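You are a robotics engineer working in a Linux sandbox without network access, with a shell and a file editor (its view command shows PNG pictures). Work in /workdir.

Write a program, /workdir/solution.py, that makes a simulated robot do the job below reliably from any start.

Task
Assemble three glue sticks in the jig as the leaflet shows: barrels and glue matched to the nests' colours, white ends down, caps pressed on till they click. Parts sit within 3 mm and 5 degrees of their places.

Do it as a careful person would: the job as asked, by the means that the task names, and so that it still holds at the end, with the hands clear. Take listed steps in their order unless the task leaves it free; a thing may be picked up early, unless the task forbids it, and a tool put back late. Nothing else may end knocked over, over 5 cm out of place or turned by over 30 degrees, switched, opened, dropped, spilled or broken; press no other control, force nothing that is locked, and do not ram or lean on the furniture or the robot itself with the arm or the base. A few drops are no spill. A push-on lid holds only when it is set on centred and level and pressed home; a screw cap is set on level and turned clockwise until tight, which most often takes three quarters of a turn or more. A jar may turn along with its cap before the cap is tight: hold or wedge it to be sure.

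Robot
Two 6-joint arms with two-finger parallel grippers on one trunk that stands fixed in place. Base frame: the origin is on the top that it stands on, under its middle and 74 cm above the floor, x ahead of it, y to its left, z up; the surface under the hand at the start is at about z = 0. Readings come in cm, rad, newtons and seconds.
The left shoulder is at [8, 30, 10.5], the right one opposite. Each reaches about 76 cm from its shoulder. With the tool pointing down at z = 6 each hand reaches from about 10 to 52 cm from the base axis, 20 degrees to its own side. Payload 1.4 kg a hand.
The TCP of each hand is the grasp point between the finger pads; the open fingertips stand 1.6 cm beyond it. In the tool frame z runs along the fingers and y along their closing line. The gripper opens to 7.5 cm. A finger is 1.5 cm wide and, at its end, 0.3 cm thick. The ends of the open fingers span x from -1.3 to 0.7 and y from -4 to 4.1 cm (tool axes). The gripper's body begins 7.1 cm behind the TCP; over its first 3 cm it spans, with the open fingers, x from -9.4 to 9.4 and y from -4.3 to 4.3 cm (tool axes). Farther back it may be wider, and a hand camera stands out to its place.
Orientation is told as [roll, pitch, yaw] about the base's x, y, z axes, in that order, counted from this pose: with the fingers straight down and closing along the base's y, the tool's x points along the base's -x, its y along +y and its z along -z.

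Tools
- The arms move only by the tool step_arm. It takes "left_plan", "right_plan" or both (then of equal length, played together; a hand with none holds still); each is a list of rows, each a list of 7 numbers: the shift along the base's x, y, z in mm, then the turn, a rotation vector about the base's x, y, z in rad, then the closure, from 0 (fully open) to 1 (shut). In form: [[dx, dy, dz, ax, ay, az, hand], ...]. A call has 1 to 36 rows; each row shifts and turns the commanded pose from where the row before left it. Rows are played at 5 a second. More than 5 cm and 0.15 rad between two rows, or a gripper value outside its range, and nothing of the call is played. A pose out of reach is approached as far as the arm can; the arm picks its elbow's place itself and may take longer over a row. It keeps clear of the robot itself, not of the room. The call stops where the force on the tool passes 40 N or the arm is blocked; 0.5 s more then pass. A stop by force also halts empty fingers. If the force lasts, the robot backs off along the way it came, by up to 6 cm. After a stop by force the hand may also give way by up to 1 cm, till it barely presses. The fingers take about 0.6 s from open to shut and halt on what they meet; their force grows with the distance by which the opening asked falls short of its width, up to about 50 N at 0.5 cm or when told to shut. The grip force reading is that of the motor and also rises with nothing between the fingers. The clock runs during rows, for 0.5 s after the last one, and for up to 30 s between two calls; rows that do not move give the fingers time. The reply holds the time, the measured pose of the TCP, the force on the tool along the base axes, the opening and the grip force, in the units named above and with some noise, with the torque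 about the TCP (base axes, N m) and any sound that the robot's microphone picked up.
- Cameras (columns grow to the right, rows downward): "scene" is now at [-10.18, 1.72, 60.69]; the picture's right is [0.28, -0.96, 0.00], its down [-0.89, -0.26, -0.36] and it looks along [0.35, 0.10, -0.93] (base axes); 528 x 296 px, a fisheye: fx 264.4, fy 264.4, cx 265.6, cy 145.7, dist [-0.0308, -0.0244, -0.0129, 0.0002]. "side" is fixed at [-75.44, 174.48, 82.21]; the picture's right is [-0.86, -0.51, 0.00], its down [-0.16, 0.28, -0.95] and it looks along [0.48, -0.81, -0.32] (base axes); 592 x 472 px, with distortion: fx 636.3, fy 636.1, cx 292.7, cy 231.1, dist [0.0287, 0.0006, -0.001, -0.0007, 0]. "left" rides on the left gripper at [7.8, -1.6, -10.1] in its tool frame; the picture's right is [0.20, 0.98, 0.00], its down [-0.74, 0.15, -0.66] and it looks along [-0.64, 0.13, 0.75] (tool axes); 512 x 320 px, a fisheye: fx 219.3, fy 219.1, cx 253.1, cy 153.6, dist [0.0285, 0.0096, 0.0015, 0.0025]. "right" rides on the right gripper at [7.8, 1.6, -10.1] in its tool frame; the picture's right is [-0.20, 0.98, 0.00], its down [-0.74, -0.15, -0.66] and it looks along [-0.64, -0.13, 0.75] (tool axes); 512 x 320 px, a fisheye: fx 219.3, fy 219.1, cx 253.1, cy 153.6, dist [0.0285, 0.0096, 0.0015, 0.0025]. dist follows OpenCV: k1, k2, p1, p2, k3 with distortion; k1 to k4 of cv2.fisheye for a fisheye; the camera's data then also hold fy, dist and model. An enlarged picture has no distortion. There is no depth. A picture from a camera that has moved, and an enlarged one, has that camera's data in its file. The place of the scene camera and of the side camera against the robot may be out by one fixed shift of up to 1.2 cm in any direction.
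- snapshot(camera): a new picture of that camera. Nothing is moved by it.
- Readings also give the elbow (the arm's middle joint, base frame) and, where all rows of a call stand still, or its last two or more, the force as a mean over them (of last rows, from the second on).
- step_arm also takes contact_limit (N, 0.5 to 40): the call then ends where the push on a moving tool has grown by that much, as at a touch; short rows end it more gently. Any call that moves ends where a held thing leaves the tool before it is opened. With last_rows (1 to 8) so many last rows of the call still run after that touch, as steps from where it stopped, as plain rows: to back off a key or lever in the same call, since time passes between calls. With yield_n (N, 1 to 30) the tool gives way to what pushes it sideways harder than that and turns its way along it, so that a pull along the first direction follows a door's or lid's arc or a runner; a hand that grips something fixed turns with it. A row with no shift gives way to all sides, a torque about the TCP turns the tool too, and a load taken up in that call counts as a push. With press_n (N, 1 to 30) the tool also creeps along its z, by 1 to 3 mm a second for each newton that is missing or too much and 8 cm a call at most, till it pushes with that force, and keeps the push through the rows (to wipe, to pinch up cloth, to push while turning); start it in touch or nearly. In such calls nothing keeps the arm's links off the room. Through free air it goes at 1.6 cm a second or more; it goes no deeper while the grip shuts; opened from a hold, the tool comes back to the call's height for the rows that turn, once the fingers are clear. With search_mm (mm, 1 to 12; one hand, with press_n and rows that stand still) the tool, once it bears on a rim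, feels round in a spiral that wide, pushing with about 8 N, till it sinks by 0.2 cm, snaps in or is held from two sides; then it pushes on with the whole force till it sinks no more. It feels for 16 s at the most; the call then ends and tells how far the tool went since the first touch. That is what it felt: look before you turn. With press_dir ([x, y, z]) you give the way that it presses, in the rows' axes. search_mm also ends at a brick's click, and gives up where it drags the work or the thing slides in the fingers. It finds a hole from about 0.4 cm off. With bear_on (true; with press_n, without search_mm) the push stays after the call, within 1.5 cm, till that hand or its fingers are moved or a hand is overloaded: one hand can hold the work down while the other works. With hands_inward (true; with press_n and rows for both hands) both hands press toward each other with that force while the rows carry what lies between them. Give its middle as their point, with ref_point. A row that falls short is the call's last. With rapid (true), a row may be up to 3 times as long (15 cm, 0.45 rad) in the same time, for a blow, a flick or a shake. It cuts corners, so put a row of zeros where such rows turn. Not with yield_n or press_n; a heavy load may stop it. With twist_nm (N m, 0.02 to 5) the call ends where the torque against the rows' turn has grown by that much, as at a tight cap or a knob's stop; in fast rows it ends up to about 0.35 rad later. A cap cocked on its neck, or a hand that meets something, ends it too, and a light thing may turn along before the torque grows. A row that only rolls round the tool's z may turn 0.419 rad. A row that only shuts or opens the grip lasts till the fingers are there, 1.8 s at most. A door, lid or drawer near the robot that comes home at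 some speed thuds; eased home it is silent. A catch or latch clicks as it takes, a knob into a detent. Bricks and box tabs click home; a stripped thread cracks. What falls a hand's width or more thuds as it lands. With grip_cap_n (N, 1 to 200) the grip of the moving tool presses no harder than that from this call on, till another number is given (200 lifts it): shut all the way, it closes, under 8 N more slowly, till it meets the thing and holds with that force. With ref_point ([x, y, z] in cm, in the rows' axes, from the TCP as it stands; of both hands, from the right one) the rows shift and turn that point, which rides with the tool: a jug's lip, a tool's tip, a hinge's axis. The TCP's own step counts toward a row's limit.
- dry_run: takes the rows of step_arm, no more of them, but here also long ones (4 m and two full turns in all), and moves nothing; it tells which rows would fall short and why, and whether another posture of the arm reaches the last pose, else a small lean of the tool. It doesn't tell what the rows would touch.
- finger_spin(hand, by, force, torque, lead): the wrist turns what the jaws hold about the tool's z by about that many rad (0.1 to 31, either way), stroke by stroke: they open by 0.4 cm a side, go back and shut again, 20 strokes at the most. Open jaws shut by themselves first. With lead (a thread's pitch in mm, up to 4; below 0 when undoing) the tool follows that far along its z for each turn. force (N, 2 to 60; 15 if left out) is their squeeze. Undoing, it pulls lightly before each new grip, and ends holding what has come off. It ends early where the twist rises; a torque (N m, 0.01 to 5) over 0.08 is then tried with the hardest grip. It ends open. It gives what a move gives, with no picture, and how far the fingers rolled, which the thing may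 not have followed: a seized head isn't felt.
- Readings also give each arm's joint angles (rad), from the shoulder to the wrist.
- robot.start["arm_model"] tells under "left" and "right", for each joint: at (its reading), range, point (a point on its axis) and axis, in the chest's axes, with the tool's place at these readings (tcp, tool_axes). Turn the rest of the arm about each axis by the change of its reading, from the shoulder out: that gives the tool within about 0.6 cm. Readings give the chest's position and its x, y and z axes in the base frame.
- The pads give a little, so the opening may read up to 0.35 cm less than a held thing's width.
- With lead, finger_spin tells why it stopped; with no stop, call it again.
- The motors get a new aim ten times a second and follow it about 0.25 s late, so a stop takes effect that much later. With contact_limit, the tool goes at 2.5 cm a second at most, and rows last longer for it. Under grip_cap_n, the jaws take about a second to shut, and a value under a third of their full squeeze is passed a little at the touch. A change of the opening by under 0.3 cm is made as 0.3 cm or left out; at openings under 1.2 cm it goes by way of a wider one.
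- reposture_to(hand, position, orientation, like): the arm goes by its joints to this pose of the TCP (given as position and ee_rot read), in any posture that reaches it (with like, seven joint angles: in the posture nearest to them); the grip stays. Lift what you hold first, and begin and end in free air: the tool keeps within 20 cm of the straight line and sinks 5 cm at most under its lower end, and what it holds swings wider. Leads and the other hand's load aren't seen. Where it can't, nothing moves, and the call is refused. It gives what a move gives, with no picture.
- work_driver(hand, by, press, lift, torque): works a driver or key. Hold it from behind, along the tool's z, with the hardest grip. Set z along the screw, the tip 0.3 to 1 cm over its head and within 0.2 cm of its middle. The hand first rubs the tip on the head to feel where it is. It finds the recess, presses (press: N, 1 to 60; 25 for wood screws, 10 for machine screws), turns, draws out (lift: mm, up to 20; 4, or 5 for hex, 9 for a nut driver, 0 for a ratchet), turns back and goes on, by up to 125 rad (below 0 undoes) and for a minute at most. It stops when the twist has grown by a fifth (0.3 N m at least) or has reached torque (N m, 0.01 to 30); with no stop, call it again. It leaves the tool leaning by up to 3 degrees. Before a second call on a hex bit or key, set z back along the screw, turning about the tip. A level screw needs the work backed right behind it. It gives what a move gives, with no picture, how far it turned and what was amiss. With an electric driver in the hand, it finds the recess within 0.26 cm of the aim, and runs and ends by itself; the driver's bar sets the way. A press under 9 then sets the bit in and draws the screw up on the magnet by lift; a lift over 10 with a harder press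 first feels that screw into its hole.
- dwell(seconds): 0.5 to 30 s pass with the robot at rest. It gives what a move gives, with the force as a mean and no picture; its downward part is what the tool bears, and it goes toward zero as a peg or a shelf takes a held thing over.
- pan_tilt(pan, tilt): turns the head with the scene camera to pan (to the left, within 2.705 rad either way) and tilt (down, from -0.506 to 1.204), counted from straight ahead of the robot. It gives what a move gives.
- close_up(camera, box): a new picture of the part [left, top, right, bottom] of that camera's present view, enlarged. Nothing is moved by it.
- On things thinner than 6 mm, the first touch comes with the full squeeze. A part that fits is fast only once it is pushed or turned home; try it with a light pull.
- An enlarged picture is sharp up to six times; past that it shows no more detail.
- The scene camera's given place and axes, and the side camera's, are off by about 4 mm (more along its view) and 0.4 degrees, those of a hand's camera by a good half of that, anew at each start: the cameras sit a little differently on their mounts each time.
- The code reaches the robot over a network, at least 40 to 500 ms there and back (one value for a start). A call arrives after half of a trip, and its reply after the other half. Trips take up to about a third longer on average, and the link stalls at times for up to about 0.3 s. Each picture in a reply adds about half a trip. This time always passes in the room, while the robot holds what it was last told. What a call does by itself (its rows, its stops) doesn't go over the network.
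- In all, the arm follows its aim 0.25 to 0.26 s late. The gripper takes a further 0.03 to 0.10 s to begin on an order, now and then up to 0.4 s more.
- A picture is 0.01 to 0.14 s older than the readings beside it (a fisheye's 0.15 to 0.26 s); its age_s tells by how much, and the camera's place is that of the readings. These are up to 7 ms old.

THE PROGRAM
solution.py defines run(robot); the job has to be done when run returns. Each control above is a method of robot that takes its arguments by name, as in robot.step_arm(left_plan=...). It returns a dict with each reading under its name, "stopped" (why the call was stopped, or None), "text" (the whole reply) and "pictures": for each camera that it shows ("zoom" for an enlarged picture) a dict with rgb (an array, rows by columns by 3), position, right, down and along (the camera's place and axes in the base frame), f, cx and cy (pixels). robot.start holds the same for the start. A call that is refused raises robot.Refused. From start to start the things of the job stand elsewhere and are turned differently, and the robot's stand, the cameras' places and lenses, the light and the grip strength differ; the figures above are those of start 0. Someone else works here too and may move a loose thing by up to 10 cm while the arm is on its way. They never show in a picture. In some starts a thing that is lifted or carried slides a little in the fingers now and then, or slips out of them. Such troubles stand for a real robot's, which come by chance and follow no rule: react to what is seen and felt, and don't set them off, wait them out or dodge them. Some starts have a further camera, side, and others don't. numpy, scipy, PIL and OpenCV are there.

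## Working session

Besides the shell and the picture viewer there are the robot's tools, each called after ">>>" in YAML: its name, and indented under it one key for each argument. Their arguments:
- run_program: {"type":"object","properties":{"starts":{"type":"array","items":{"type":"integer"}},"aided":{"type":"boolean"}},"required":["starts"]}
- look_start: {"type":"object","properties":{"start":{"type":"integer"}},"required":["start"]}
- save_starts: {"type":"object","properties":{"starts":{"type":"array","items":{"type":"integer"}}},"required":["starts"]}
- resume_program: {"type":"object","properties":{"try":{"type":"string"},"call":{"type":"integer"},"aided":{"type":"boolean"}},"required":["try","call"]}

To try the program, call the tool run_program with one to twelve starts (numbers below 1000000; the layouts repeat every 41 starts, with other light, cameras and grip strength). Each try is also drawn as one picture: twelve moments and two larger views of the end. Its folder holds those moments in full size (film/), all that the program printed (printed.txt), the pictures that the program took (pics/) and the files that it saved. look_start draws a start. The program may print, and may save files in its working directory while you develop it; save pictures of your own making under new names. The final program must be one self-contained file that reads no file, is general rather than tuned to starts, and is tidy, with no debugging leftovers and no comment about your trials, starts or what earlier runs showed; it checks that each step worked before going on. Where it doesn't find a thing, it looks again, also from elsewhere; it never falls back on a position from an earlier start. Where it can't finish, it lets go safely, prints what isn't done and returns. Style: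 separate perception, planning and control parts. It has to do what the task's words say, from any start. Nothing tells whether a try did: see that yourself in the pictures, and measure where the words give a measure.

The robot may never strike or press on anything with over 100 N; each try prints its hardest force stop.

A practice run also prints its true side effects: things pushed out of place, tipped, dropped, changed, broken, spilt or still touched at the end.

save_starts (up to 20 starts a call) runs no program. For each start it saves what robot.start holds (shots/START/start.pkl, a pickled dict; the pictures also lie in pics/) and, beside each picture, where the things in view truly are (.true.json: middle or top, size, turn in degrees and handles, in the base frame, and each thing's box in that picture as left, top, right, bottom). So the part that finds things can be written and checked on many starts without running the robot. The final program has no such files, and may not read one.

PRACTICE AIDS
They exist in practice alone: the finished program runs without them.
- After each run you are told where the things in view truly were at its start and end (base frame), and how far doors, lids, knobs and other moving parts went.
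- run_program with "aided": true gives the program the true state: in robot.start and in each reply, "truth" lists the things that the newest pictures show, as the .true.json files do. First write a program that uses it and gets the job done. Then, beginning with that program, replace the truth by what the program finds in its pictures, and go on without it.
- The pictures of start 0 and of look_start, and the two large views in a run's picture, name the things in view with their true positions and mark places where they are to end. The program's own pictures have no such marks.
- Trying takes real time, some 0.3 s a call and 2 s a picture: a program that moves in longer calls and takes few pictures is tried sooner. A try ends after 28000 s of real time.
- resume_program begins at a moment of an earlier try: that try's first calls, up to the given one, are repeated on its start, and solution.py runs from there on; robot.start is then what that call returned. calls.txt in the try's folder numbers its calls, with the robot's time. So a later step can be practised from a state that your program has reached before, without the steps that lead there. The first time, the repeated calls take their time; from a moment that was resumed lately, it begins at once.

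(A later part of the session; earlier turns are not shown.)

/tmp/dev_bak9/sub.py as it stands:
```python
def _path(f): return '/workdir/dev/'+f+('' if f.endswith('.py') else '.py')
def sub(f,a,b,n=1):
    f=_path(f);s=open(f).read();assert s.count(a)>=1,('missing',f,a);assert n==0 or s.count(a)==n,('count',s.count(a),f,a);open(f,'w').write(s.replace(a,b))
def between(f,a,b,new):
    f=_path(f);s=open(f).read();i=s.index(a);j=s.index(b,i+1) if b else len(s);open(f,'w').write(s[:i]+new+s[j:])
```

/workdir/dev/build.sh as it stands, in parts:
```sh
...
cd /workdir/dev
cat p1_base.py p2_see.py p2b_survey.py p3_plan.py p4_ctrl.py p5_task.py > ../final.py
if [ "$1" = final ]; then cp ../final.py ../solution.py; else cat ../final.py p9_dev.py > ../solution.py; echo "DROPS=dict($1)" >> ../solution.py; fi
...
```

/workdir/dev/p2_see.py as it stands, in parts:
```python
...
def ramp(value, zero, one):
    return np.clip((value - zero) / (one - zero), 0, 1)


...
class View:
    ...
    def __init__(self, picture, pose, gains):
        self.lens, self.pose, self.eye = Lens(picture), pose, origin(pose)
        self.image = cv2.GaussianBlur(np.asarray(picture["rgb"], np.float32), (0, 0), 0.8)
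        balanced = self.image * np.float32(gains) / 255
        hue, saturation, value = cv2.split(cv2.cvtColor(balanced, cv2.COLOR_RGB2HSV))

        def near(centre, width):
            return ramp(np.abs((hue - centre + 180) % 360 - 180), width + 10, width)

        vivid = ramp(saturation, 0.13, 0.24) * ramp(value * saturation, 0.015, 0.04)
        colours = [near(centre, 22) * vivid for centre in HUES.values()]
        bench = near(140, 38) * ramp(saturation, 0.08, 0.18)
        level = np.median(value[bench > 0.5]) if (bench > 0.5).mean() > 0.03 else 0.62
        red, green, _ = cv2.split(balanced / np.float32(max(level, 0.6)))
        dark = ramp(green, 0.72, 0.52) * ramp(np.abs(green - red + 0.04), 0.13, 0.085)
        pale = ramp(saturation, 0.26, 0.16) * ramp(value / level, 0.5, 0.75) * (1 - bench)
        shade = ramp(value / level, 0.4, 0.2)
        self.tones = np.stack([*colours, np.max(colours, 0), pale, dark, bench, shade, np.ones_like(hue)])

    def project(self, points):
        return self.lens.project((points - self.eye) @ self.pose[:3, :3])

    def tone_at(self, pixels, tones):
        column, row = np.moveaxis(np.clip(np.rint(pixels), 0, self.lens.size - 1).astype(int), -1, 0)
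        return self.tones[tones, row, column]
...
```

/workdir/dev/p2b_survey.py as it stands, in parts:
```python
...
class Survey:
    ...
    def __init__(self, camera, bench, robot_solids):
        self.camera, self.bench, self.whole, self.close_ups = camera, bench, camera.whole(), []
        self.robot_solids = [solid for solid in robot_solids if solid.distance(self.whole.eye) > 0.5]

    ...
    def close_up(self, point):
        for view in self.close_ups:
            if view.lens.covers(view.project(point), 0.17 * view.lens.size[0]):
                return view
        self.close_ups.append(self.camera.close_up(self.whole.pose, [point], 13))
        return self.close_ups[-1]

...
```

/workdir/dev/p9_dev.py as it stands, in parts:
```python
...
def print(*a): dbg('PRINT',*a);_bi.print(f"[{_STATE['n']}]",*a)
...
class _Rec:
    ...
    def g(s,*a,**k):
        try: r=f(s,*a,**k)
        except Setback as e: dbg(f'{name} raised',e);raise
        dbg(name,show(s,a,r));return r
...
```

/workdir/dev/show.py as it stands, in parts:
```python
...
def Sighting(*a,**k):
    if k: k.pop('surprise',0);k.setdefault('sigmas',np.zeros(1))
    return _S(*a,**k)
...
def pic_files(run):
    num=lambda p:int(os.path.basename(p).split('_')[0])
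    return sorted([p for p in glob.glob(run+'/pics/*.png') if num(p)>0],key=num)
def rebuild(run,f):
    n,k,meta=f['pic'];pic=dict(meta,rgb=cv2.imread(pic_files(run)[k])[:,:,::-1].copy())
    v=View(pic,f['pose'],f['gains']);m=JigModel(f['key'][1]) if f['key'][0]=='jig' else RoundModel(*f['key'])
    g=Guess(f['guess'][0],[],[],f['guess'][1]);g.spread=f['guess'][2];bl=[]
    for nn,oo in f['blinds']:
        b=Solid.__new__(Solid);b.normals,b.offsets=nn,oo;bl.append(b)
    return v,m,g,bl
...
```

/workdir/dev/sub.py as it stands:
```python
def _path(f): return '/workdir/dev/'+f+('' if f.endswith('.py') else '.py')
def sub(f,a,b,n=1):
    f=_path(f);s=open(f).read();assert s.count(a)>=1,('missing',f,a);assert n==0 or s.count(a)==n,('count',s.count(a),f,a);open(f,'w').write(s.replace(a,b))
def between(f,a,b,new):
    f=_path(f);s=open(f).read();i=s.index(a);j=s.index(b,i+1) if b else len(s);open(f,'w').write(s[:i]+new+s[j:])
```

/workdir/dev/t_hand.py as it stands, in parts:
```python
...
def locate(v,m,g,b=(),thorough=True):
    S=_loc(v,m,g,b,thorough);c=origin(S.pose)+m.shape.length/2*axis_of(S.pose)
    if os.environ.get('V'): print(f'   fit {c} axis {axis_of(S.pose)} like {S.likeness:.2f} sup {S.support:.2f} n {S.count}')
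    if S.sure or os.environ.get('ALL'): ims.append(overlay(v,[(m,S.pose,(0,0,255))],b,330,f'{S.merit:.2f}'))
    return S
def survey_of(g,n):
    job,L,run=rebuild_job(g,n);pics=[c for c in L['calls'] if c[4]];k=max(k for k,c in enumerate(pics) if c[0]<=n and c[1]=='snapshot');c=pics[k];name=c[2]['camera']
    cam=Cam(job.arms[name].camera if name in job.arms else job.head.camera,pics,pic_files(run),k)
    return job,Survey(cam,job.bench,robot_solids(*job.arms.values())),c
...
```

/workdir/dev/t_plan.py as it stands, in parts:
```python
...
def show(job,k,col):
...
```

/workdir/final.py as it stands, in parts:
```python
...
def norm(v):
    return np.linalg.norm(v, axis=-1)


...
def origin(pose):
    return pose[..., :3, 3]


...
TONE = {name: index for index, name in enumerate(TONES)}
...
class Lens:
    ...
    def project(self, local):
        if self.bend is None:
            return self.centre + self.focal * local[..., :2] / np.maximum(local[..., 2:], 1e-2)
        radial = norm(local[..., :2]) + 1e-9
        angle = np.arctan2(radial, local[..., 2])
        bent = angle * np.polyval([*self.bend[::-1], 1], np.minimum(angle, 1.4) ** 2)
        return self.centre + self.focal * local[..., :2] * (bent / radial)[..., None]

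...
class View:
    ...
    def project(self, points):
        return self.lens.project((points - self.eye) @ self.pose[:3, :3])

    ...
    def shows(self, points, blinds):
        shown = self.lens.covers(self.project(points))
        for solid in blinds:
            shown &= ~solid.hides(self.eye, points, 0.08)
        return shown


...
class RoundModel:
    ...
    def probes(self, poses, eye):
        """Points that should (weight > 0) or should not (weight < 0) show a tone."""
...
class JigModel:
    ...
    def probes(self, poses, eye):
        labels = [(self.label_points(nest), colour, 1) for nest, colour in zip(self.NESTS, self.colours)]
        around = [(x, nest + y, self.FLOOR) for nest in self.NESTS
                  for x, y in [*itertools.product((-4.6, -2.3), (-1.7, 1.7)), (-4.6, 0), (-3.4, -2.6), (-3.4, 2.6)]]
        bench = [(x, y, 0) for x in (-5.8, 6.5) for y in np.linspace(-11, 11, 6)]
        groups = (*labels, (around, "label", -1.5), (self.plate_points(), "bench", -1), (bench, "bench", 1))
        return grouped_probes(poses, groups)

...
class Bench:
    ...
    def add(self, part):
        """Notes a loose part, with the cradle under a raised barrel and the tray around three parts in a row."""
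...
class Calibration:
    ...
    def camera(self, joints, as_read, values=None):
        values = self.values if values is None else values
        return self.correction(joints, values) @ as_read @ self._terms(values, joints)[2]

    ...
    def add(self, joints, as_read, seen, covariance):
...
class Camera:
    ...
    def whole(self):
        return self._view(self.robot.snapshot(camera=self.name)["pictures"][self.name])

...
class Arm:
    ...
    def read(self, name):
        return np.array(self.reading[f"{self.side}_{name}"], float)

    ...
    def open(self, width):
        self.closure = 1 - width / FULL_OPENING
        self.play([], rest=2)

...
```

View /workdir/view/m.png

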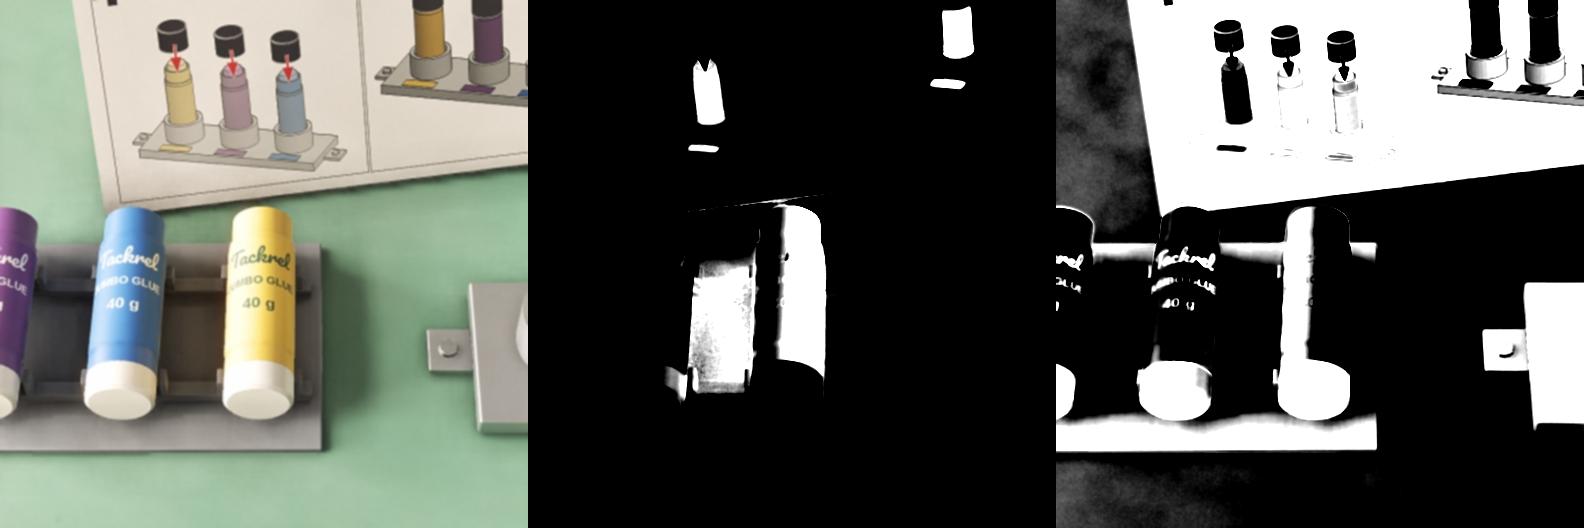

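```bash
cd /workdir; cat > dev/t_yellow.py <<'E'
exec(open('/workdir/dev/show.py').read().split("if __name__")[0])
rows=[]
for run in sorted(glob.glob('/workdir/runs/0[23]*_start*')):
    if not os.path.exists(run+'/pics') or not os.path.exists(run+'/log.pkl'): continue
    L=pickle.load(open(run+'/log.pkl','rb'));seen=set();P=pic_files(run)
    for f in L['fits']:
        S=Sighting(**f['result'])
        if f['key'][1]!='yellow' or not(S.sure and S.support>0.7) or f['pic'][1] in seen or f['pic'][1]>=len(P) or len(seen)>22: continue
        seen.add(f['pic'][1]);v,m,g,bl=rebuild(run,f);pts,tn,w=m.probes(S.pose,v.eye);k=(w>0)&(tn==TONE['yellow'])&v.shows(pts,bl)
        if k.sum()<8: continue
        val=(v.image*np.float32(f['gains'])/255).max(-1);b=v.tones[TONE['bench']]>0.5;level=np.median(val[b]) if b.mean()>0.03 else 0.62
        px=np.rint(v.project(pts[k])).astype(int);r=val[px[:,1],px[:,0]]/level
        rows.append((run[-12:],f['pic'][0],f['who'],f['key'][0],*np.percentile(r,[10,30,50]).round(2)))
print(len(rows))
for who in sorted({(r[2],r[3]) for r in rows}):
    R=np.array([r[4:] for r in rows if (r[2],r[3])==who]);print(who,len(R),'p10 of probes: min,3%,10%',np.percentile(R[:,0],[0,3,10]).round(2),'p30',np.percentile(R[:,1],[0,3,10]).round(2),'median',np.percentile(R[:,2],[0,3,10]).round(2))
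E
timeout 560 python3 dev/t_yellow.py
```

```text
920
('examine', 'barrel') 42 p10 of probes: min,3%,10% [0.5  0.54 0.56] p30 [0.65 0.66 0.71] median [0.77 0.8  0.83]
('examine', 'core') 65 p10 of probes: min,3%,10% [0.23 0.72 0.82] p30 [0.29 0.75 0.94] median [0.32 0.77 1.2 ]
('find_in_fingers', 'barrel') 215 p10 of probes: min,3%,10% [0.05 0.06 0.1 ] p30 [0.09 0.11 0.15] median [0.13 0.16 0.24]
('find_in_fingers', 'core') 159 p10 of probes: min,3%,10% [0.15 0.22 0.24] p30 [0.4  0.42 0.47] median [0.64 0.68 0.78]
('find_mouth', 'barrel') 29 p10 of probes: min,3%,10% [0.59 0.6  0.61] p30 [0.72 0.72 0.79] median [0.8  0.81 0.91]
('find_mouth', 'filled barrel') 62 p10 of probes: min,3%,10% [0.31 0.48 0.58] p30 [0.58 0.61 0.71] median [0.64 0.67 0.75]
('measure_grip', 'barrel') 45 p10 of probes: min,3%,10% [0.07 0.08 0.09] p30 [0.13 0.13 0.14] median [0.21 0.21 0.23]
('measure_grip', 'core') 30 p10 of probes: min,3%,10% [0.17 0.18 0.18] p30 [0.29 0.32 0.35] median [0.62 0.65 0.66]
('seen_in_seat', 'barrel') 41 p10 of probes: min,3%,10% [0.43 0.52 0.58] p30 [0.63 0.7  0.79] median [0.83 0.85 1.03]
('seen_in_seat', 'core') 27 p10 of probes: min,3%,10% [0.71 0.72 0.73] p30 [1.11 1.12 1.16] median [1.11 1.15 1.19]
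('sight', 'barrel') 125 p10 of probes: min,3%,10% [0.67 0.72 0.77] p30 [0.77 0.82 0.87] median [0.9  1.03 1.12]
('sight', 'core') 80 p10 of probes: min,3%,10% [0.91 0.96 1.08] p30 [1.1  1.19 1.4 ] median [1.34 1.37 1.42]
```

```bash
cd /workdir; ls -l --time-style=+%H:%M runs/031_start*/out.txt | awk '{print $6,$7}'; grep -n "View(" dev/p*.py dev/show.py dev/t_hand.py | cut -c1-170
```

```text
17:21 runs/031_start152/out.txt
17:09 runs/031_start157/out.txt
17:06 runs/031_start165/out.txt
17:10 runs/031_start247/out.txt
17:18 runs/031_start288/out.txt
dev/p4_ctrl.py:35:        return View(picture, self.correct(camera_pose(picture)), self.gains)
dev/show.py:15:    v=View(pic,f['pose'],f['gains']);m=JigModel(f['key'][1]) if f['key'][0]=='jig' else RoundModel(*f['key'])
dev/t_hand.py:37:        return View(dict(rgb=im,f=f,cx=264,cy=264),v.pose@make_pose(rotation=R),s.gains)
```

```bash
cd /workdir; python3 - <<'E'
exec(open('/workdir/dev/sub.py').read())
sub('p2_see.py','''np.max(colours, 0), pale, dark, bench, shade, np.ones_like(hue)])
''','''np.max(colours, 0), pale, dark, bench, shade, np.ones_like(hue)])

    def in_open_light(self):
        """The view as fits things outside the fingers' shade: dim yellow is then a mere reflection."""
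        self.tones[TONE["yellow"]] *= 1 - self.tones[TONE["shade"]]
        return self
''')
sub('p2b_survey.py','''self.camera, self.bench, self.whole, self.close_ups = camera, bench, camera.whole(), []''','''self.camera, self.bench, self.whole, self.close_ups = camera, bench, camera.whole().in_open_light(), []''')
sub('p2b_survey.py','''self.camera.close_up(self.whole.pose, [point], 13))''','''self.camera.close_up(self.whole.pose, [point], 13).in_open_light())''')
E
(timeout 500 python3 dev/t_reg.py '031_start152' '028_start152' '029_start159' '030_start173' > /tmp/r1.txt 2>&1 &) ; timeout 500 python3 dev/t_reg.py '029_start16[3679]' '030_start17[12]' 030_start130 > /tmp/r2.txt 2>&1; sleep 30; cat /tmp/r1.txt /tmp/r2.txt | cut -c1-300
```

```text
031_start152 views 3 of 3 unclear 2 missing [('barrel', 'yellow')] 130s | yellow core [ 11.5 -49.2   4.7] 1.36; purple core [  9.3 -54.7   4.9] 1.18; blue core [ 13.6 -43.6   4.7] 1.37
028_start152 views 2 of 2 unclear 2 missing [('barrel', 'yellow')] 109s | yellow core [ 11.5 -49.2   4.7] 1.36; purple core [  9.4 -54.9   4.7] 1.25; blue core [ 13.6 -43.6   4.7] 1.38
029_start159 views 1 of 1 unclear 0 missing [] 76s | 
030_start173 views 1 of 1 unclear 0 missing [] 46s | 
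029_start163 views 1 of 1 unclear 0 missing [] 44s | 
029_start166 views 1 of 1 unclear 0 missing [] 33s | 
029_start167 views 1 of 1 unclear 0 missing [] 78s | 
029_start169 views 1 of 1 unclear 0 missing [] 150s | 
030_start171 views 1 of 1 unclear 0 missing [] 57s | 
030_start172 views 1 of 3 unclear 0 missing [] 47s | 
030_start130 views 1 of 1 unclear 0 missing [] 85s | 
```

```bash
cd /workdir; cat dev/p1_base.py; sed -n '1,/^class Body/p' dev/p3_plan.py
```

```text
"""Assembles three glue sticks in their jig: barrels, then glue cores, then caps.

The head camera surveys the bench. Each arm calibrates its joint readings on the jig with its hand
camera, and that camera then guides every grasp and every insertion. Lengths are in cm, angles in
rad, and poses are 4 x 4 matrices in the base frame.
"""
import contextlib
import itertools
from dataclasses import dataclass, replace

import cv2
import numpy as np
from scipy.ndimage import gaussian_filter1d
from scipy.optimize import least_squares
from scipy.sparse.csgraph import dijkstra
from scipy.spatial import ConvexHull
from scipy.spatial.transform import Rotation

# ======================================================================================
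# Geometry
# ======================================================================================

EX, EY, UP = np.eye(3)


def norm(v):
    return np.linalg.norm(v, axis=-1)


def unit(v):
    return v / (norm(v)[..., None] + 1e-12)


def turn(vector):
    """Rotation matrices of rotation vectors."""
    vector = np.asarray(vector, float)
    return Rotation.from_rotvec(vector.reshape(-1, 3)).as_matrix().reshape(vector.shape + (3,))


def turn_vector(matrix):
    """Rotation vectors of rotation matrices."""
    return Rotation.from_matrix(matrix.reshape(-1, 3, 3)).as_rotvec().reshape(matrix.shape[:-1])


def nearest_rotation(matrix):
    u, _, vt = np.linalg.svd(np.array(matrix, float))
    return u @ vt


def make_pose(position=(0, 0, 0), rotation=np.eye(3)):
    position = np.asarray(position, float)
    pose = np.zeros(np.broadcast_shapes(position.shape[:-1], rotation.shape[:-2]) + (4, 4))
    pose[..., :3, :3], pose[..., :3, 3], pose[..., 3, 3] = rotation, position, 1
    return pose


def origin(pose):
    return pose[..., :3, 3]


def axis_of(pose):
    return pose[..., :3, 2]


def inverse(pose):
    return np.linalg.inv(pose)


def carry(pose, points):
    """Points (k, 3) of a pose's own frame, in the outer frame."""
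    return np.asarray(points, float) @ np.swapaxes(pose[..., :3, :3], -1, -2) + origin(pose)[..., None, :]


def raised(pose, height):
    return make_pose(np.multiply.outer(height, UP)) @ pose


def swing(start, end):
    """The smallest rotation that takes one direction to another."""
    normal = np.cross(start, end)
    normal = np.where(norm(normal)[..., None] > 1e-9, normal, EY)
    angle = np.arccos(np.clip(np.sum(unit(start) * unit(end), -1), -1, 1))
    return turn(unit(normal) * angle[..., None])


def angle_between(a, b):
    return np.arccos(np.clip(np.sum(unit(a) * unit(b), -1), -1, 1))


def heading(yaw):
    return np.stack([np.cos(yaw), np.sin(yaw), np.zeros_like(yaw)], -1)


def axial_pose(foot, axis):
    """A pose with z along the axis, y level and x as far down as it can be."""
    yaw, lean = np.arctan2(axis[..., 1], axis[..., 0]), angle_between(axis, UP)
    return make_pose(foot, turn(np.multiply.outer(yaw, UP)) @ turn(np.multiply.outer(lean, EY)))


def twist_between(start, end):
    """Shift of the origin and rotation vector that take one pose to another."""
    rotation = end[..., :3, :3] @ np.swapaxes(start[..., :3, :3], -1, -2)
    return np.concatenate([origin(end) - origin(start), turn_vector(rotation)], -1)


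def motion(twist, pivot):
    """The rigid motion that turns about a pivot and then shifts."""
    rotation = turn(twist[..., 3:])
    return make_pose(pivot + twist[..., :3] - rotation @ pivot, rotation)


class Solid:
    """A convex body: an obstacle to the arms and to the view."""

    def __init__(self, corners):
        corners = np.asarray(corners, float)
        planes = np.unique(ConvexHull(corners).equations.round(5), axis=0)
        self.normals, self.offsets = planes[:, :3], planes[:, 3]
        self.low, self.high = corners.min(0), corners.max(0)

    @classmethod
    def box(cls, pose, xs, ys, zs):
        return cls(carry(pose, list(itertools.product(xs, ys, zs))))

    @classmethod
    def rod(cls, start, end, radius):
        ring = radius * heading(np.arange(12) * np.pi / 6) @ swing(UP, end - start).T
        return cls(np.vstack([start + ring, end + ring]))

    def distance(self, points):
        return (points @ self.normals.T + self.offsets).max(-1)

    def hides(self, eye, points, margin=0.0):
        """Whether the line of sight to each point passes through the body."""
        start = self.normals @ eye + self.offsets - margin
        rate = (points - eye) @ self.normals.T
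        crossing = -start / np.where(np.abs(rate) < 1e-9, 1e-9, rate)
        enter = np.where(rate < 0, crossing, 0).max(-1)
        leave = np.where(rate >= 0, crossing, 1).min(-1)
        return np.maximum(enter, 0) < np.minimum(leave, 1)


# ======================================================================================
# Planning
# ======================================================================================

FULL_OPENING = 7.5
FINGERS_DOWN = np.diag([-1.0, 1.0, -1.0])    # the tool's rotation at zero roll, pitch and yaw
LIFT = 5.0                # height from which a grasp is approached and to which a hand withdraws
JOINT_MARGIN = 0.1


def signed_angle(axis, start, end):
    """The turn about an axis that takes one vector as near as possible to another."""
    along = np.sum(start * axis, -1) * np.sum(end * axis, -1)
    return np.arctan2(np.cross(start, end) @ axis, np.sum(start * end, -1) - along)


def spun(axis, angles, vectors):
    return (turn(np.multiply.outer(angles, axis)) @ vectors[..., None])[..., 0]


class Chain:
    """Kinematics of an arm with a base joint, three parallel pitch joints, a yaw and a roll joint."""
    STIFFNESS = np.array([8000, 8000, 8000, 1000, 1000, 1000])    # N cm per rad
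    LEAST_BEND = 0.15    # of the elbow: once straight, it may come back on the wrong side

    def __init__(self, start, side):
        model, chest = start["arm_model"][side], np.array(start["chest position"])
        self.used = [i for i, (low, high) in enumerate(model["range"]) if high > low]
        self.home, self.limits, self.axes = (np.array(model[key], float)[self.used] for key in ("at", "range", "axis"))
        self.axes = unit(self.axes)
        self.points = np.array(model["point"])[self.used] + chest
        self.home_tool = make_pose(model["tcp"] + chest, nearest_rotation(np.transpose(model["tool_axes"])))
        self.wrist = self.points[4] + self.axes[4] * (self.axes[4] @ (self.points[5] - self.points[4]))
        self.straight = self.home[2] - signed_angle(self.axes[1], *np.diff(self.points[1:4], axis=0))

    def links(self, joints):
        """For each joint the motion, from the start posture, of the link that follows it."""
        motions, total = [], np.eye(4)
        for i, (axis, point) in enumerate(zip(self.axes, self.points)):
            rotation = turn(np.multiply.outer(joints[..., i] - self.home[i], axis))
            total = total @ make_pose(point - rotation @ point, rotation)
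            motions.append(total)
        return motions

    def tool(self, joints):
        return self.links(joints)[-1] @ self.home_tool

    def joints_for(self, poses):
        """Closed-form inverse kinematics; a pose beyond reach gives a stretched elbow."""
        base, pitch, _, _, yaw, roll = self.axes
        foot, shoulder, elbow, hinge = self.points[:4]
        move = poses @ inverse(self.home_tool)
        wrist = carry(move, [self.wrist])[..., 0, :] - foot
        d_base = signed_angle(base, self.wrist - foot, wrist)
        pointing, sideways = (spun(base, -d_base, move[..., :3, :3] @ axis) for axis in (roll, yaw))
        d_pitch = signed_angle(pitch, roll, pointing)
        d_yaw = signed_angle(yaw, roll, spun(pitch, -d_pitch, pointing))
        d_roll = signed_angle(roll, yaw, spun(yaw, -d_yaw, spun(pitch, -d_pitch, sideways)))
        span = foot + spun(base, -d_base, wrist) + spun(pitch, d_pitch, hinge - self.wrist) - shoulder
        upper, fore = elbow - shoulder, hinge - elbow
        cosine = (norm(span) ** 2 - upper @ upper - fore @ fore) / (2 * norm(upper) * norm(fore))
        d_elbow = self.straight + np.arccos(np.clip(cosine, -1, 1)) - self.home[2]
        d_shoulder = signed_angle(pitch, upper + spun(pitch, d_elbow, fore), span)
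        joints = self.home + np.stack([d_base, d_shoulder, d_elbow, d_pitch - d_shoulder - d_elbow, d_yaw, d_roll], -1)
        middle = self.limits.mean(1)
        return middle + (joints - middle + np.pi) % (2 * np.pi) - np.pi

    def margin(self, joints):
        """Distance from the joint limits and from the stretched elbow."""
        limits = np.minimum(joints - self.limits[:, 0], self.limits[:, 1] - joints).min(-1)
        return np.minimum(limits, joints[..., 2] - self.straight - self.LEAST_BEND)

    def bent(self, joints, least):
        """The posture with the elbow bent by at least so much, and the hand drawn straight back for it."""
        more = np.maximum(self.straight + least - joints[..., 2:3], 0)
        return joints + more * [0, -0.5, 1, -0.5, 0, 0]

    def within_reach(self, poses):
        """The poses, drawn back towards the shoulder where they would straighten the elbow."""
        joints = self.joints_for(poses)
        too_far = joints[..., 2, None] < self.straight + self.LEAST_BEND
        places = np.where(too_far, origin(self.tool(self.bent(joints, self.LEAST_BEND))), origin(poses))
        return make_pose(places, poses[..., :3, :3])


class Calibration:
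    """Where a hand and its camera truly are, learned from the camera's sightings of the jig."""
    SIGMAS = np.array([0.008] * 3 + [0.045, 0.028, 0.042]    # joint offsets
                      + [0.005] * 6                          # their slopes
                      + [2.0, 0.6, 0.35] + [0.004] * 3       # place of the arm
                      + [0.17] * 3 + [0.005] * 3)            # seat of the camera
    TIP_SIGMAS = np.array([0.5, 0.7, 0.25])                  # of the fingertips' place with the arm straight ahead
    FLOOR = np.diag([0.05] * 3 + [0.002] * 3) ** 2           # what the model does not explain

    def __init__(self, chain):
        self.chain, self.sightings, self.values = chain, [], np.zeros(len(self.SIGMAS))

    def _terms(self, values, joints):
        offsets = values[:6] + values[6:12] * (joints - self.chain.home)
        return offsets, motion(values[12:18], self.chain.points[0]), motion(values[18:], np.zeros(3))

    def correction(self, joints, values=None):
        """The motion from the hand's pose as read to its true pose."""
        offsets, place, _ = self._terms(self.values if values is None else values, joints)
        return place @ self.chain.tool(joints + offsets) @ inverse(self.chain.tool(joints))

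    def camera(self, joints, as_read, values=None):
        values = self.values if values is None else values
        return self.correction(joints, values) @ as_read @ self._terms(values, joints)[2]

    def links(self, joints):
        offsets, place, _ = self._terms(self.values, joints)
        return [place @ link for link in self.chain.links(joints + offsets)]

    def joints_for(self, poses):
        """The joint readings at which the hand truly has these poses."""
        joints = self.chain.joints_for(inverse(motion(self.values[12:18], self.chain.points[0])) @ poses)
        return joints - self._terms(self.values, joints - self.values[:6])[0]

    def lead_for(self, joints, point, force):
        """How far each joint's aim has to lead for the soft arm to exert a force at a point."""
        torques = [np.sum(np.cross(point - carry(link, [at])[..., 0, :], force) * (link[..., :3, :3] @ axis), -1)
                   for link, at, axis in zip(self.links(joints), self.chain.points, self.chain.axes)]
        return np.stack(torques, -1) / self.chain.STIFFNESS

    def add(self, joints, as_read, seen, covariance):
        weight = np.linalg.cholesky(np.linalg.inv(covariance + self.FLOOR)).T
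        self.sightings.append((joints, as_read, seen, weight))
        joints, as_read, seen, weights = map(np.array, zip(*self.sightings))
        ahead = make_pose(self.chain.points[0] * [1, 1, 0] + [34, 0, 11], FINGERS_DOWN)
        joints_ahead = self.chain.joints_for(ahead)

        def residuals(sigmas):
            values = sigmas * self.SIGMAS
            miss = twist_between(self.camera(joints, as_read, values), seen)
            tip_error = origin(self.correction(joints_ahead, values) @ ahead) - origin(ahead)
            return np.concatenate([(weights @ miss[..., None]).ravel(), tip_error / self.TIP_SIGMAS, sigmas])

        fit = least_squares(residuals, self.values / self.SIGMAS, loss="soft_l1", f_scale=2.5, max_nfev=15)
        self.values = fit.x * self.SIGMAS


class Body:
```

```bash
cd /workdir; sed -n '/^def plan_path/,/^def plan_views/p' dev/p3_plan.py
```

```text
def plan_path(body, start, goal, obstacles, opening, load, wanted, headroom, random):
    """Joint waypoints from start to goal on a lazily checked roadmap, or None.

    The wanted clearance and headroom are asked for more and more as the hand gets aside of the two ends.
    """
    chain = body.calibration.chain

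    def clearance(joints, headroom=None):
        wrist = carry(chain.links(joints)[-1], [chain.wrist])[..., 0, :] - chain.points[0]
        ahead = spun(chain.axes[0], joints[..., 0] - chain.home[0], unit((chain.wrist - chain.points[0]) * [1, 1, 0]))
        return np.minimum(body.clearance(joints, obstacles, opening, load, headroom), np.sum(wrist * ahead, -1) - 5)

    ends = np.array([start, goal])
    end_gaps, end_poses = clearance(ends), chain.tool(ends)

    def free(joints):
        ways = twist_between(end_poses, chain.tool(joints)[:, None])
        aside, turned = norm(ways[..., :2]), norm(ways[..., 3:])
        needed = np.minimum(wanted, (end_gaps - 0.25 + wanted * (0.08 * aside + turned)).min(1))
        return clearance(joints, np.clip(0.7 * aside.min(1) - 0.5, 0, headroom)) >= needed

    lifted = [chain.joints_for(raised(end_poses, height) @ make_pose(rotation=turn(lean * EY)))
              for height in (4, 9, 15) for lean in (0, -0.3, -0.6)]
    along = start + random.uniform(-0.15, 1.15, (260, 1)).clip(0, 1) * (goal - start)
    nodes = np.vstack([*lifted, along + random.normal(0, 1, (260, 6)) * random.uniform(0.1, 0.6, (260, 1))])
    nodes = nodes[chain.margin(nodes) > JOINT_MARGIN]
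    nodes = np.vstack([ends, nodes[free(nodes)][:70]])
    lengths = norm((nodes[:, None] - nodes) * [1.5, 1.5, 1.2, 0.8, 0.8, 0.5]) + 0.15
    checked = set()
    for _ in range(400):
        previous = dijkstra(lengths, directed=False, indices=1, return_predecessors=True)[1]
        if previous[0] < 0:
            return None
        route = [0]
        while route[-1] != 1:
            route.append(previous[route[-1]])
        for a, b in zip(route, route[1:]):
            if (a, b) not in checked:
                if not free(np.linspace(nodes[a], nodes[b], int(lengths[a, b] / 0.035) + 2)).all():
                    lengths[a, b] = lengths[b, a] = 0
                    break
                checked.add((a, b))
        else:
            return nodes[route[1:]]
    return None


@dataclass(frozen=True)
class Handling:
    """How a kind of part is gripped and put in."""
    heights: tuple        # grasp points along the axis, the best first
    tilt: float           # best angle between the fingers and the part's axis
    opening: float        # of the fingers around it
    force: float          # of the grip, N
    mouth: float          # height of the rim that it goes into or over
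    gaps: tuple           # heights above that rim at which it is lined up
    depth: float          # how far the hand takes it in
    rise: float           # how far the hand comes straight down, and goes up again


HANDLING = {
    "barrel": Handling((5.2, 4.2, 6.2, 3.4), 0.9, 5.0, 25, JigModel.RIM, (1.6, 0.5), 1.5, 5.0),
    "core": Handling((5.9, 7.2, 4.4, 2.6), 0.55, 4.6, 18, JigModel.FLOOR + 10.4, (1.6, 0.5), 3.0, 5.5),
    "cap": Handling((2.3, 1.7, 0.8), 0.3, 5.4, 32, JigModel.FLOOR + 10.4, (2.4, 0.5), 1.55, 4.5),
}
TILTS = np.radians(np.arange(-175, 181, 5))
SPINS = make_pose(rotation=turn(np.outer(np.radians(np.arange(0, 360, 10)), UP)))


@dataclass
class Transfer:
    """One way to take a part for putting it somewhere; the poses are the hand's."""
    side: str
    cost: float
    above: np.ndarray
    grasp: np.ndarray
    opening: float
    stage: np.ndarray = None    # where the part is set down if it needs a new grip on its way
    tip: float = 0.0            # how far it is tipped then


def posture_cost(body, poses, obstacles, openings):
    """Cost of hand poses: small with room to spare, high with hardly any, infinite with none."""
    joints = body.calibration.joints_for(poses)
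    margin, cost = body.calibration.chain.margin(joints), np.full(poses.shape[:-2], np.inf)
    usable = margin > 0.03
    if usable.any():
        gap, margin = body.clearance(joints[usable], obstacles, openings), margin[usable]
        tight = (gap < 0.1) | (margin < JOINT_MARGIN)
        cost[usable] = np.where(gap > -0.15, 2 * ramp(gap, 1.6, 0) ** 2 + 2 * ramp(margin, 0.4, 0) ** 2 + 8 * tight, np.inf)
    return cost


def can_press(body, joints, point, forces):
    """For each force and each posture, whether the arm can aim far enough to press down so hard at a point."""
    chain = body.calibration.chain
    aims = joints + np.multiply.outer(forces, body.calibration.lead_for(joints, point, -UP))
    lead = twist_between(chain.tool(joints), chain.tool(aims))
    return ((norm(lead[..., :3]) < 11.8) & (norm(lead[..., 3:]) < 0.43) & (chain.margin(aims) > 0)
            & (body.clearance(aims, [], 2 * SHAPES["cap"].radius) > -1.2))


def stance_options(body, poses, obstacles, part, opening, in_jig):
    """Cost of each hand pose at a part, and the pose from which the hand comes down to it."""
    handling, slant = HANDLING[part.kind], np.abs(poses[..., 2, 1])
    tried = (slant < 0.3) & (angle_between(axis_of(poses), -UP) < (1.9 if in_jig else 1.25))
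    cost, above = np.full(slant.shape, np.inf), poses.copy()
    cost[tried] = posture_cost(body, poses[tried], obstacles, (opening, 2 * part.shape.radius))
    usable = np.isfinite(cost)
    if usable.any():
        over_top = np.maximum(LIFT, part.solid.high[2] + 3.0 - poses[usable][:, 2, 3])
        rise, leans = (handling.rise, [0.0]) if in_jig else (over_top, [0.0, -0.17, -0.34])    # a lean eases the wrist
        ways = [[raised(poses[usable], share * rise) @ make_pose(rotation=turn(share * lean * EY)) for share in (0.5, 1)]
                for lean in leans]
        costs = np.array([0.4 * sum(posture_cost(body, stop, obstacles, opening) for stop in way) + abs(lean)
                          for lean, way in zip(leans, ways)])
        cost[usable] += costs.min(0)
        if in_jig and part.kind == "cap":
            joints = body.calibration.joints_for(poses[usable])
            cost[usable] += 0.5 * (~can_press(body, joints, part.centre, np.arange(20, 41, 4))).sum(0)
        above[usable] = np.array([way[1] for way in ways])[costs.argmin(0), np.arange(usable.sum())]
    outward = unit((origin(poses) - body.calibration.chain.points[0]) * [1, 1, 0])
    return cost + 6 * slant + (1.5 if in_jig else 0.2) * np.sum(poses[..., :3, 1] * outward, -1) ** 2, above


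def spins_of(pose):
    """A round part's pose, turned about its axis in steps."""
    return axial_pose(origin(pose), axis_of(pose)) @ SPINS


def grips(kind):
    """Hand poses (height, tilt) in a part's frame; a flat grip is shallow, to spare the fingertips."""
    points = np.array(HANDLING[kind].heights)[:, None, None] * UP - np.outer(np.sin(TILTS) ** 3, EX) * 0.7
    return make_pose(points, tool_rotation(np.zeros_like(TILTS), TILTS))


def similarity(poses, other):
    """1 for poses that equal another, falling to 0 a few centimetres or tenths of a radian away."""
    twist = twist_between(other, poses)
    return np.exp(-(norm(twist[..., :3]) / 3) ** 2 - (norm(twist[..., 3:]) / 0.3) ** 2)


class GripTable:
    """For each arm and each grip of a part, the best way for the hand to stand and what it costs.

    Snug grips are for tight places: the fingers open only a little, and one of them may roll a lying part aside.
    Hand poses like the `failed` ones cost more.
    """

    def __init__(self, bodies, part, obstacles, in_jig=False, snug=False, failed=()):
        self.bodies, self.part, self.obstacles = bodies, part, obstacles
        handling, rows = HANDLING[part.kind], []
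        self.opening = 2 * part.shape.radius + 0.9 if snug else handling.opening
        asides = np.array([0, -0.85, 0.85] if snug and not part.upright else [0])
        poses = spins_of(part.pose) @ grips(part.kind)[:, :, None]
        poses = np.concatenate([poses @ make_pose(aside * EY) for aside in asides], 2)
        extra = 2 * snug + 2 * np.abs(asides).repeat(len(SPINS)) + sum(1.5 * similarity(poses, pose) for pose in failed)
        for side, body in bodies.items():
            cost, above = stance_options(body, poses, obstacles[side], part, self.opening, in_jig)
            cost += extra
            best = (*np.indices(cost.shape[:2]), cost.argmin(-1))
            rows.append((cost[best], poses[best], above[best]))
        self.cost, self.poses, self.above = map(np.array, zip(*rows))
        self.cost += 0.2 * np.arange(len(handling.heights))[:, None] + in_jig * 1.5 * np.abs(TILTS - handling.tilt)

    def cheapest(self, further_cost=0.0):
        total = self.cost + further_cost
        best = np.unravel_index(total.argmin(), total.shape)
        return Transfer(list(self.bodies)[best[0]], total[best], self.above[best], self.poses[best], self.opening)

    def transfer_to(self, target):
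        """The cheapest transfer from this pose of the part to another."""
        return self.cheapest(target.cost)

    def end_view(self):
        """The approach on which a hand's camera gets a good look at one end of the part."""
        eyes = origin(self.above @ np.array([body.camera_in_tool for body in self.bodies.values()])[:, None, None])
        return self.cheapest(30 * ramp(np.abs(unit(eyes - self.part.centre) @ axis_of(self.part.pose)), 0.7, 0.3))


def staging_poses(part, spots, bases):
    """Poses in which a part may rest on the bench between two grips, at a few well spread spots."""
    chosen, shape = [], part.shape
    for spot in sorted(spots, key=lambda spot: min(abs(norm((spot - base)[:2]) - 24) for base in bases)):
        if len(chosen) < 8 and all(norm(spot - other) > 7 for other in chosen):
            chosen.append(spot)
    for spot in chosen:
        yield make_pose(spot)
        for axis in heading(np.arange(8) * np.pi / 4):
            yield axial_pose(spot + shape.radius * UP - shape.length / 2 * axis, axis)


def plan_relay(source, target, spots):
    """The best way to set a part down for a new grip, as the cost of both legs and the first leg.

    A cap may be let go a little tipped, which helps to turn it over.
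    """
    bodies, part, obstacles, best = source.bodies, source.part, source.obstacles, (np.inf, None)
    for pose in staging_poses(part, spots, [body.calibration.chain.points[0] for body in bodies.values()]):
        resting = part.moved_to(pose)
        stage = GripTable(bodies, resting, obstacles)
        onward = stage.transfer_to(target).cost
        for tip in (0, 0.25, -0.25) if part.kind == "cap" and not resting.upright else (0,):
            further = onward + 4 * abs(tip)
            if further < best[0]:
                first = source.transfer_to(GripTable(bodies, resting.tipped(tip), obstacles) if tip else stage)
                if first.cost + further < best[0]:
                    best = first.cost + further, replace(first, stage=pose, tip=tip)
    return best


def plan_transfer(sources, target, spots):
    """The best of some grip tables for reaching a target, and its transfer: straight there, or to a new grip."""
    source = min(sources, key=lambda table: table.transfer_to(target).cost)
    transfer = source.transfer_to(target)
    if transfer.cost > 4.5:
        easiest = min(sources, key=lambda table: table.cost.min())
        cost, first = plan_relay(easiest, target, spots)
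        if cost + 1.5 < transfer.cost:
            return easiest, first
    return source, transfer


def plan_views(body, jig, obstacles, count=3):
```

```bash
cd /workdir; V=1 ALL=1 python3 dev/t_hand.py 031_start152:6:barrel:yellow 2>&1 | grep -v synth | cut -c1-130 | awk 'NR<=7 || /fit \[(2[6-9]|3[0-2])/ || /->/' | head -24
```

```text
031_start152:6:barrel:yellow [([28.9, 2.5, 2.6], 91, -90.0)]
  hidden by [] eye [-7.95  0.01 61.84]
  rough [array([32.  ,  2.4 ,  2.25]), array([32.8,  2.4,  5.5]), array([ 12.8 , -50.4 ,   2.25]), array([ 10.4, -47.2,   5.5]), a
   fit [32.04  1.68  2.13] axis [-1.    0.04  0.02] like 0.59 sup 0.27 n 76
   fit [29.2   1.99  2.48] axis [ 0.98 -0.17 -0.03] like 0.51 sup 0.27 n 63
   fit [32.96  1.73  5.4 ] axis [-0.    0.01 -1.  ] like 0.56 sup 0.22 n 53
   fit [28.02  2.32  5.55] axis [0.01 0.01 1.  ] like 0.38 sup 0.29 n 83
   fit [32.93  1.71  5.49] axis [ 0.  0. -1.] like 0.58 sup 0.20 n 30
   fit [32.4   1.59  2.22] axis [-1.   -0.03 -0.02] like 0.57 sup 0.26 n 74
   fit [32.06  1.59  3.12] axis [-0.99  0.06 -0.15] like 0.58 sup 0.25 n 71
   fit [31.64  1.54  3.22] axis [-0.99 -0.    0.15] like 0.60 sup 0.28 n 80
   fit [29.14  1.95  2.52] axis [ 0.98 -0.18 -0.06] like 0.49 sup 0.28 n 66
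   fit [28.61  1.98  3.45] axis [ 0.98 -0.17 -0.09] like 0.44 sup 0.30 n 71
   fit [28.73  1.98  3.67] axis [ 0.99 -0.16  0.03] like 0.50 sup 0.28 n 66
  -> 0.36 (array([ 10.27, -47.64,   5.35]), array([ 0.07, -0.04,  1.  ]))
```

View /workdir/view/m.png

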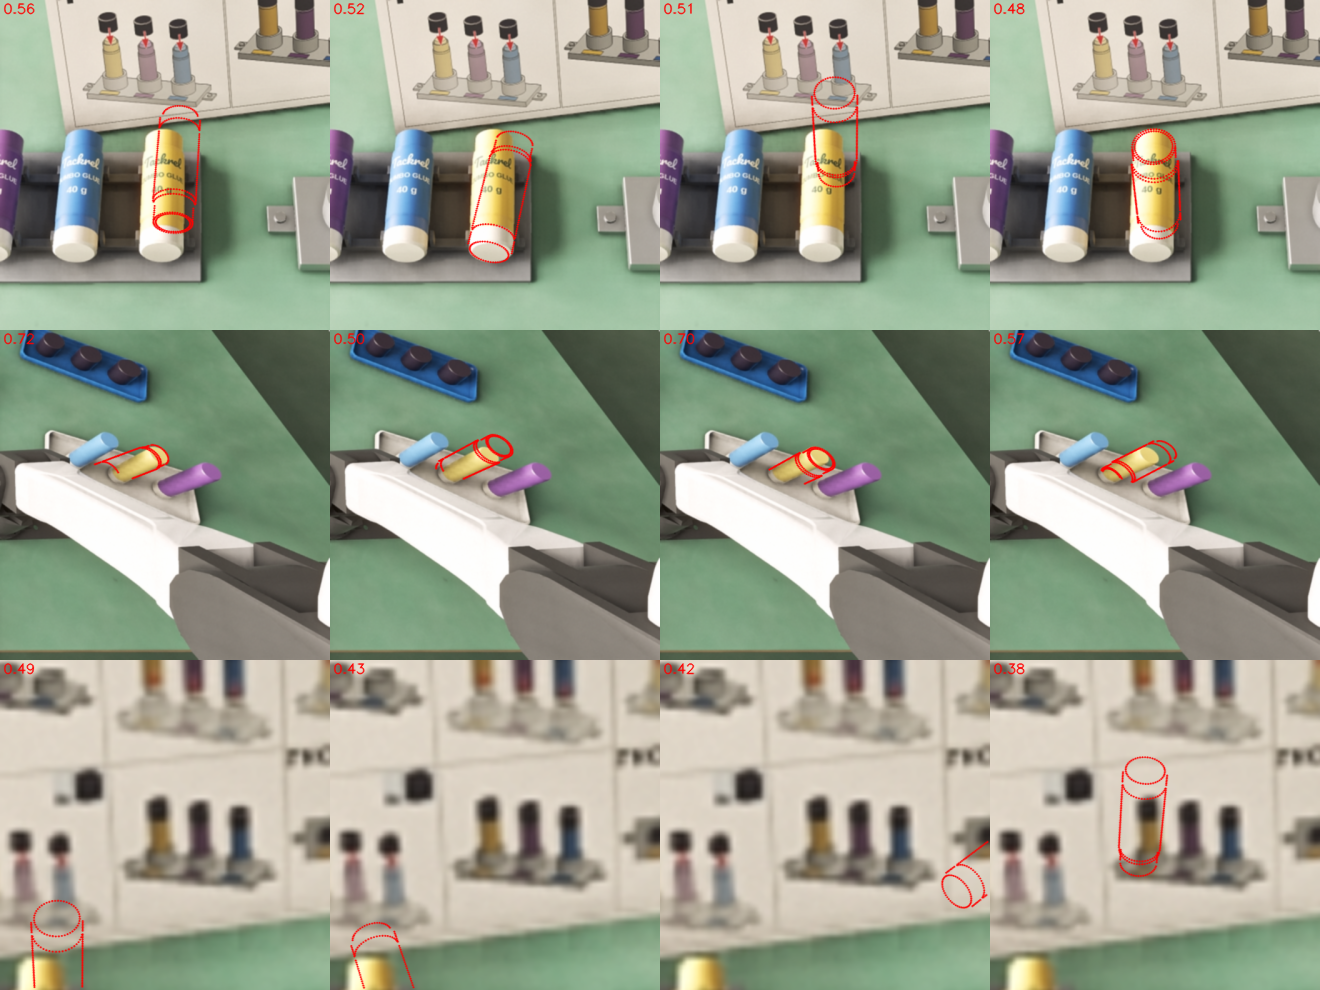

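```bash
cd /workdir; cat > /tmp/q.py <<'E'
src=open('/workdir/dev/t_hand.py').read().split("if __name__=='__main__'")[0];exec(src)
job,sv,c=survey_of('031_start152',6);v=sv.camera.z[0]
for y in (340,378,400):
    print(y,[tuple(int(a) for a in v.image[y,x]) for x in range(224,298,6)])
print('blue',[tuple(int(a) for a in v.image[340,x]) for x in range(90,160,8)]);print('white of blue',[tuple(int(a) for a in v.image[378,x]) for x in range(90,160,8)])
E
python3 /tmp/q.py
```

```text
340 [(154, 136, 108), (254, 254, 232), (254, 254, 236), (254, 252, 221), (254, 247, 198), (254, 237, 162), (251, 226, 125), (232, 199, 88), (209, 172, 70), (184, 144, 56), (174, 135, 53), (179, 143, 57), (67, 58, 43)]
378 [(237, 232, 224), (254, 254, 254), (254, 254, 254), (254, 254, 254), (254, 254, 254), (254, 254, 250), (252, 245, 235), (237, 227, 215), (210, 199, 181), (185, 174, 153), (179, 169, 146), (189, 182, 159), (60, 54, 46)]
400 [(249, 248, 246), (221, 214, 197), (219, 213, 195), (220, 213, 194), (218, 211, 193), (217, 210, 192), (219, 212, 194), (220, 213, 195), (219, 213, 195), (220, 212, 196), (222, 215, 197), (153, 150, 126), (45, 43, 39)]
blue [(165, 195, 219), (206, 230, 253), (183, 217, 248), (136, 190, 235), (97, 155, 212), (73, 121, 178), (63, 94, 133), (61, 86, 112), (65, 84, 103)]
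white of blue [(254, 254, 254), (254, 254, 254), (254, 254, 254), (254, 254, 249), (245, 236, 225), (222, 210, 192), (208, 191, 162), (207, 189, 155), (193, 171, 129)]
```

```bash
cd /workdir; python3 - <<'E'
exec(open('/workdir/dev/sub.py').read())
sub('p2_see.py','''        bench = near(140, 38) * ramp(saturation, 0.08, 0.18)
''','''        burnt_yellow = ramp(self.image[..., :2].min(-1), 244, 251) * ramp(balanced[..., 1] - balanced[..., 2], 0.008, 0.035)
        colours[TONE["yellow"]] = np.maximum(colours[TONE["yellow"]], burnt_yellow)
        bench = near(140, 38) * ramp(saturation, 0.08, 0.18)
''')
sub('p2_see.py','''* ramp(value / level, 0.5, 0.75) * (1 - bench)
''','''* ramp(value / level, 0.5, 0.75) * (1 - bench) * (1 - burnt_yellow)
''')
E
V=1 python3 dev/t_hand.py 031_start152:6:barrel:yellow 2>&1 | grep -v synth | cut -c1-130 | tail -5
cat > dev/t_glare.py <<'E'
# refits logged pictures that hold burnt-out pixels and compares with the logged fits
exec(open('/workdir/dev/show.py').read().split("if __name__")[0])
rows=[]
for run in sorted(glob.glob('/workdir/runs/0[23]*_start*'))[int(sys.argv[1])::2]:
    if not os.path.exists(run+'/pics') or not os.path.exists(run+'/log.pkl'): continue
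    L=pickle.load(open(run+'/log.pkl','rb'));P=pic_files(run);done=set();n=0
    for f in L['fits']:
        S=Sighting(**f['result'])
        if not S.sure or f['pic'][1] in done or f['pic'][1]>=len(P) or n>9 or len(done)>110 or f['key'][0]=='cap': continue
        done.add(f['pic'][1]);im=cv2.imread(P[f['pic'][1]]).astype('f4')[:,:,::-1];g=f['gains']
        b=ramp(im[...,:2].min(-1),244,251)*ramp((im[...,1]*g[1]-im[...,2]*g[2])/255,0.008,0.035)
        if b.sum()<400: continue
        n+=1;v,m,gg,bl=rebuild(run,f);N=locate(v,m,gg,bl,f['who']!='examine')
        rows.append((run[-12:],f['pic'][0],f['who'],f['key'][0],str(f['key'][1])[:6],round(N.likeness-S.likeness,2),round(N.support-S.support,2),round(norm(origin(N.pose)-origin(S.pose)),2),N.sure))
R=np.array([r[5:8] for r in rows]);print(len(rows),'mean change',R.mean(0).round(3))
for r in rows:
    if r[5]<-0.04 or r[6]<-0.05 or r[7]>0.25 or not r[8]: print(*r)
E
(timeout 520 python3 dev/t_glare.py 0 > /tmp/r1.txt 2>&1 &) ; timeout 520 python3 dev/t_glare.py 1 > /tmp/r2.txt 2>&1; sleep 15; cat /tmp/r1.txt /tmp/r2.txt | cut -c1-200 | head -40
```

```text
   fit [31.89  2.76  2.48] axis [-1.   -0.02  0.03] like 0.66 sup 0.35 n 99
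   fit [29.23  2.73  2.61] axis [ 1.  0. -0.] like 0.75 sup 0.86 n 203
   fit [28.1   2.66  5.55] axis [ 0.01 -0.01  1.  ] like 0.62 sup 0.44 n 125
   fit [32.62  2.56  5.52] axis [ 0.    0.01 -1.  ] like 0.55 sup 0.26 n 62
  -> 1.24 (array([29.23,  2.73,  2.61]), array([ 1.,  0., -0.]))
149 mean change [0.01 0.01 0.01]
028_start156 9 examine barrel purple -0.06 -0.03 0.0 True
028_start156 114 examine barrel purple -0.06 -0.02 0.01 False
028_start156 145 examine barrel purple -0.06 -0.03 0.02 True
028_start156 146 examine barrel blue -0.12 -0.02 0.0 True
028_start160 90 find_in_fingers barrel blue -0.1 -0.36 1.0 False
030_start130 122 find_in_fingers barrel purple -0.07 0.0 0.0 True
031_start152 28 examine barrel yellow -0.11 -0.01 0.0 False
173 mean change [0.03 0.02 0.01]
027_start147 38 measure_grip barrel blue -0.07 0.0 0.0 True
027_start147 51 sight barrel blue -0.06 0.0 0.0 True
029_start165 260 sight core purple -0.05 0.0 0.0 True
029_start169 30 sight barrel blue -0.06 0.0 0.0 True
029_start169 32 sight barrel blue -0.06 0.0 0.0 True
029_start169 63 find_in_fingers barrel blue -0.1 0.0 0.0 True
029_start169 64 find_in_fingers barrel blue -0.07 0.0 0.0 True
029_start169 67 find_in_fingers barrel blue -0.06 0.0 0.0 True
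030_start157 10 examine core purple -0.09 -0.05 0.27 False
030_start165 339 find_in_fingers core purple -0.04 -0.05 0.35 True
030_start206 90 find_in_fingers barrel blue -0.06 0.0 0.0 True
030_start206 95 find_in_fingers barrel blue -0.05 0.0 0.0 True
```

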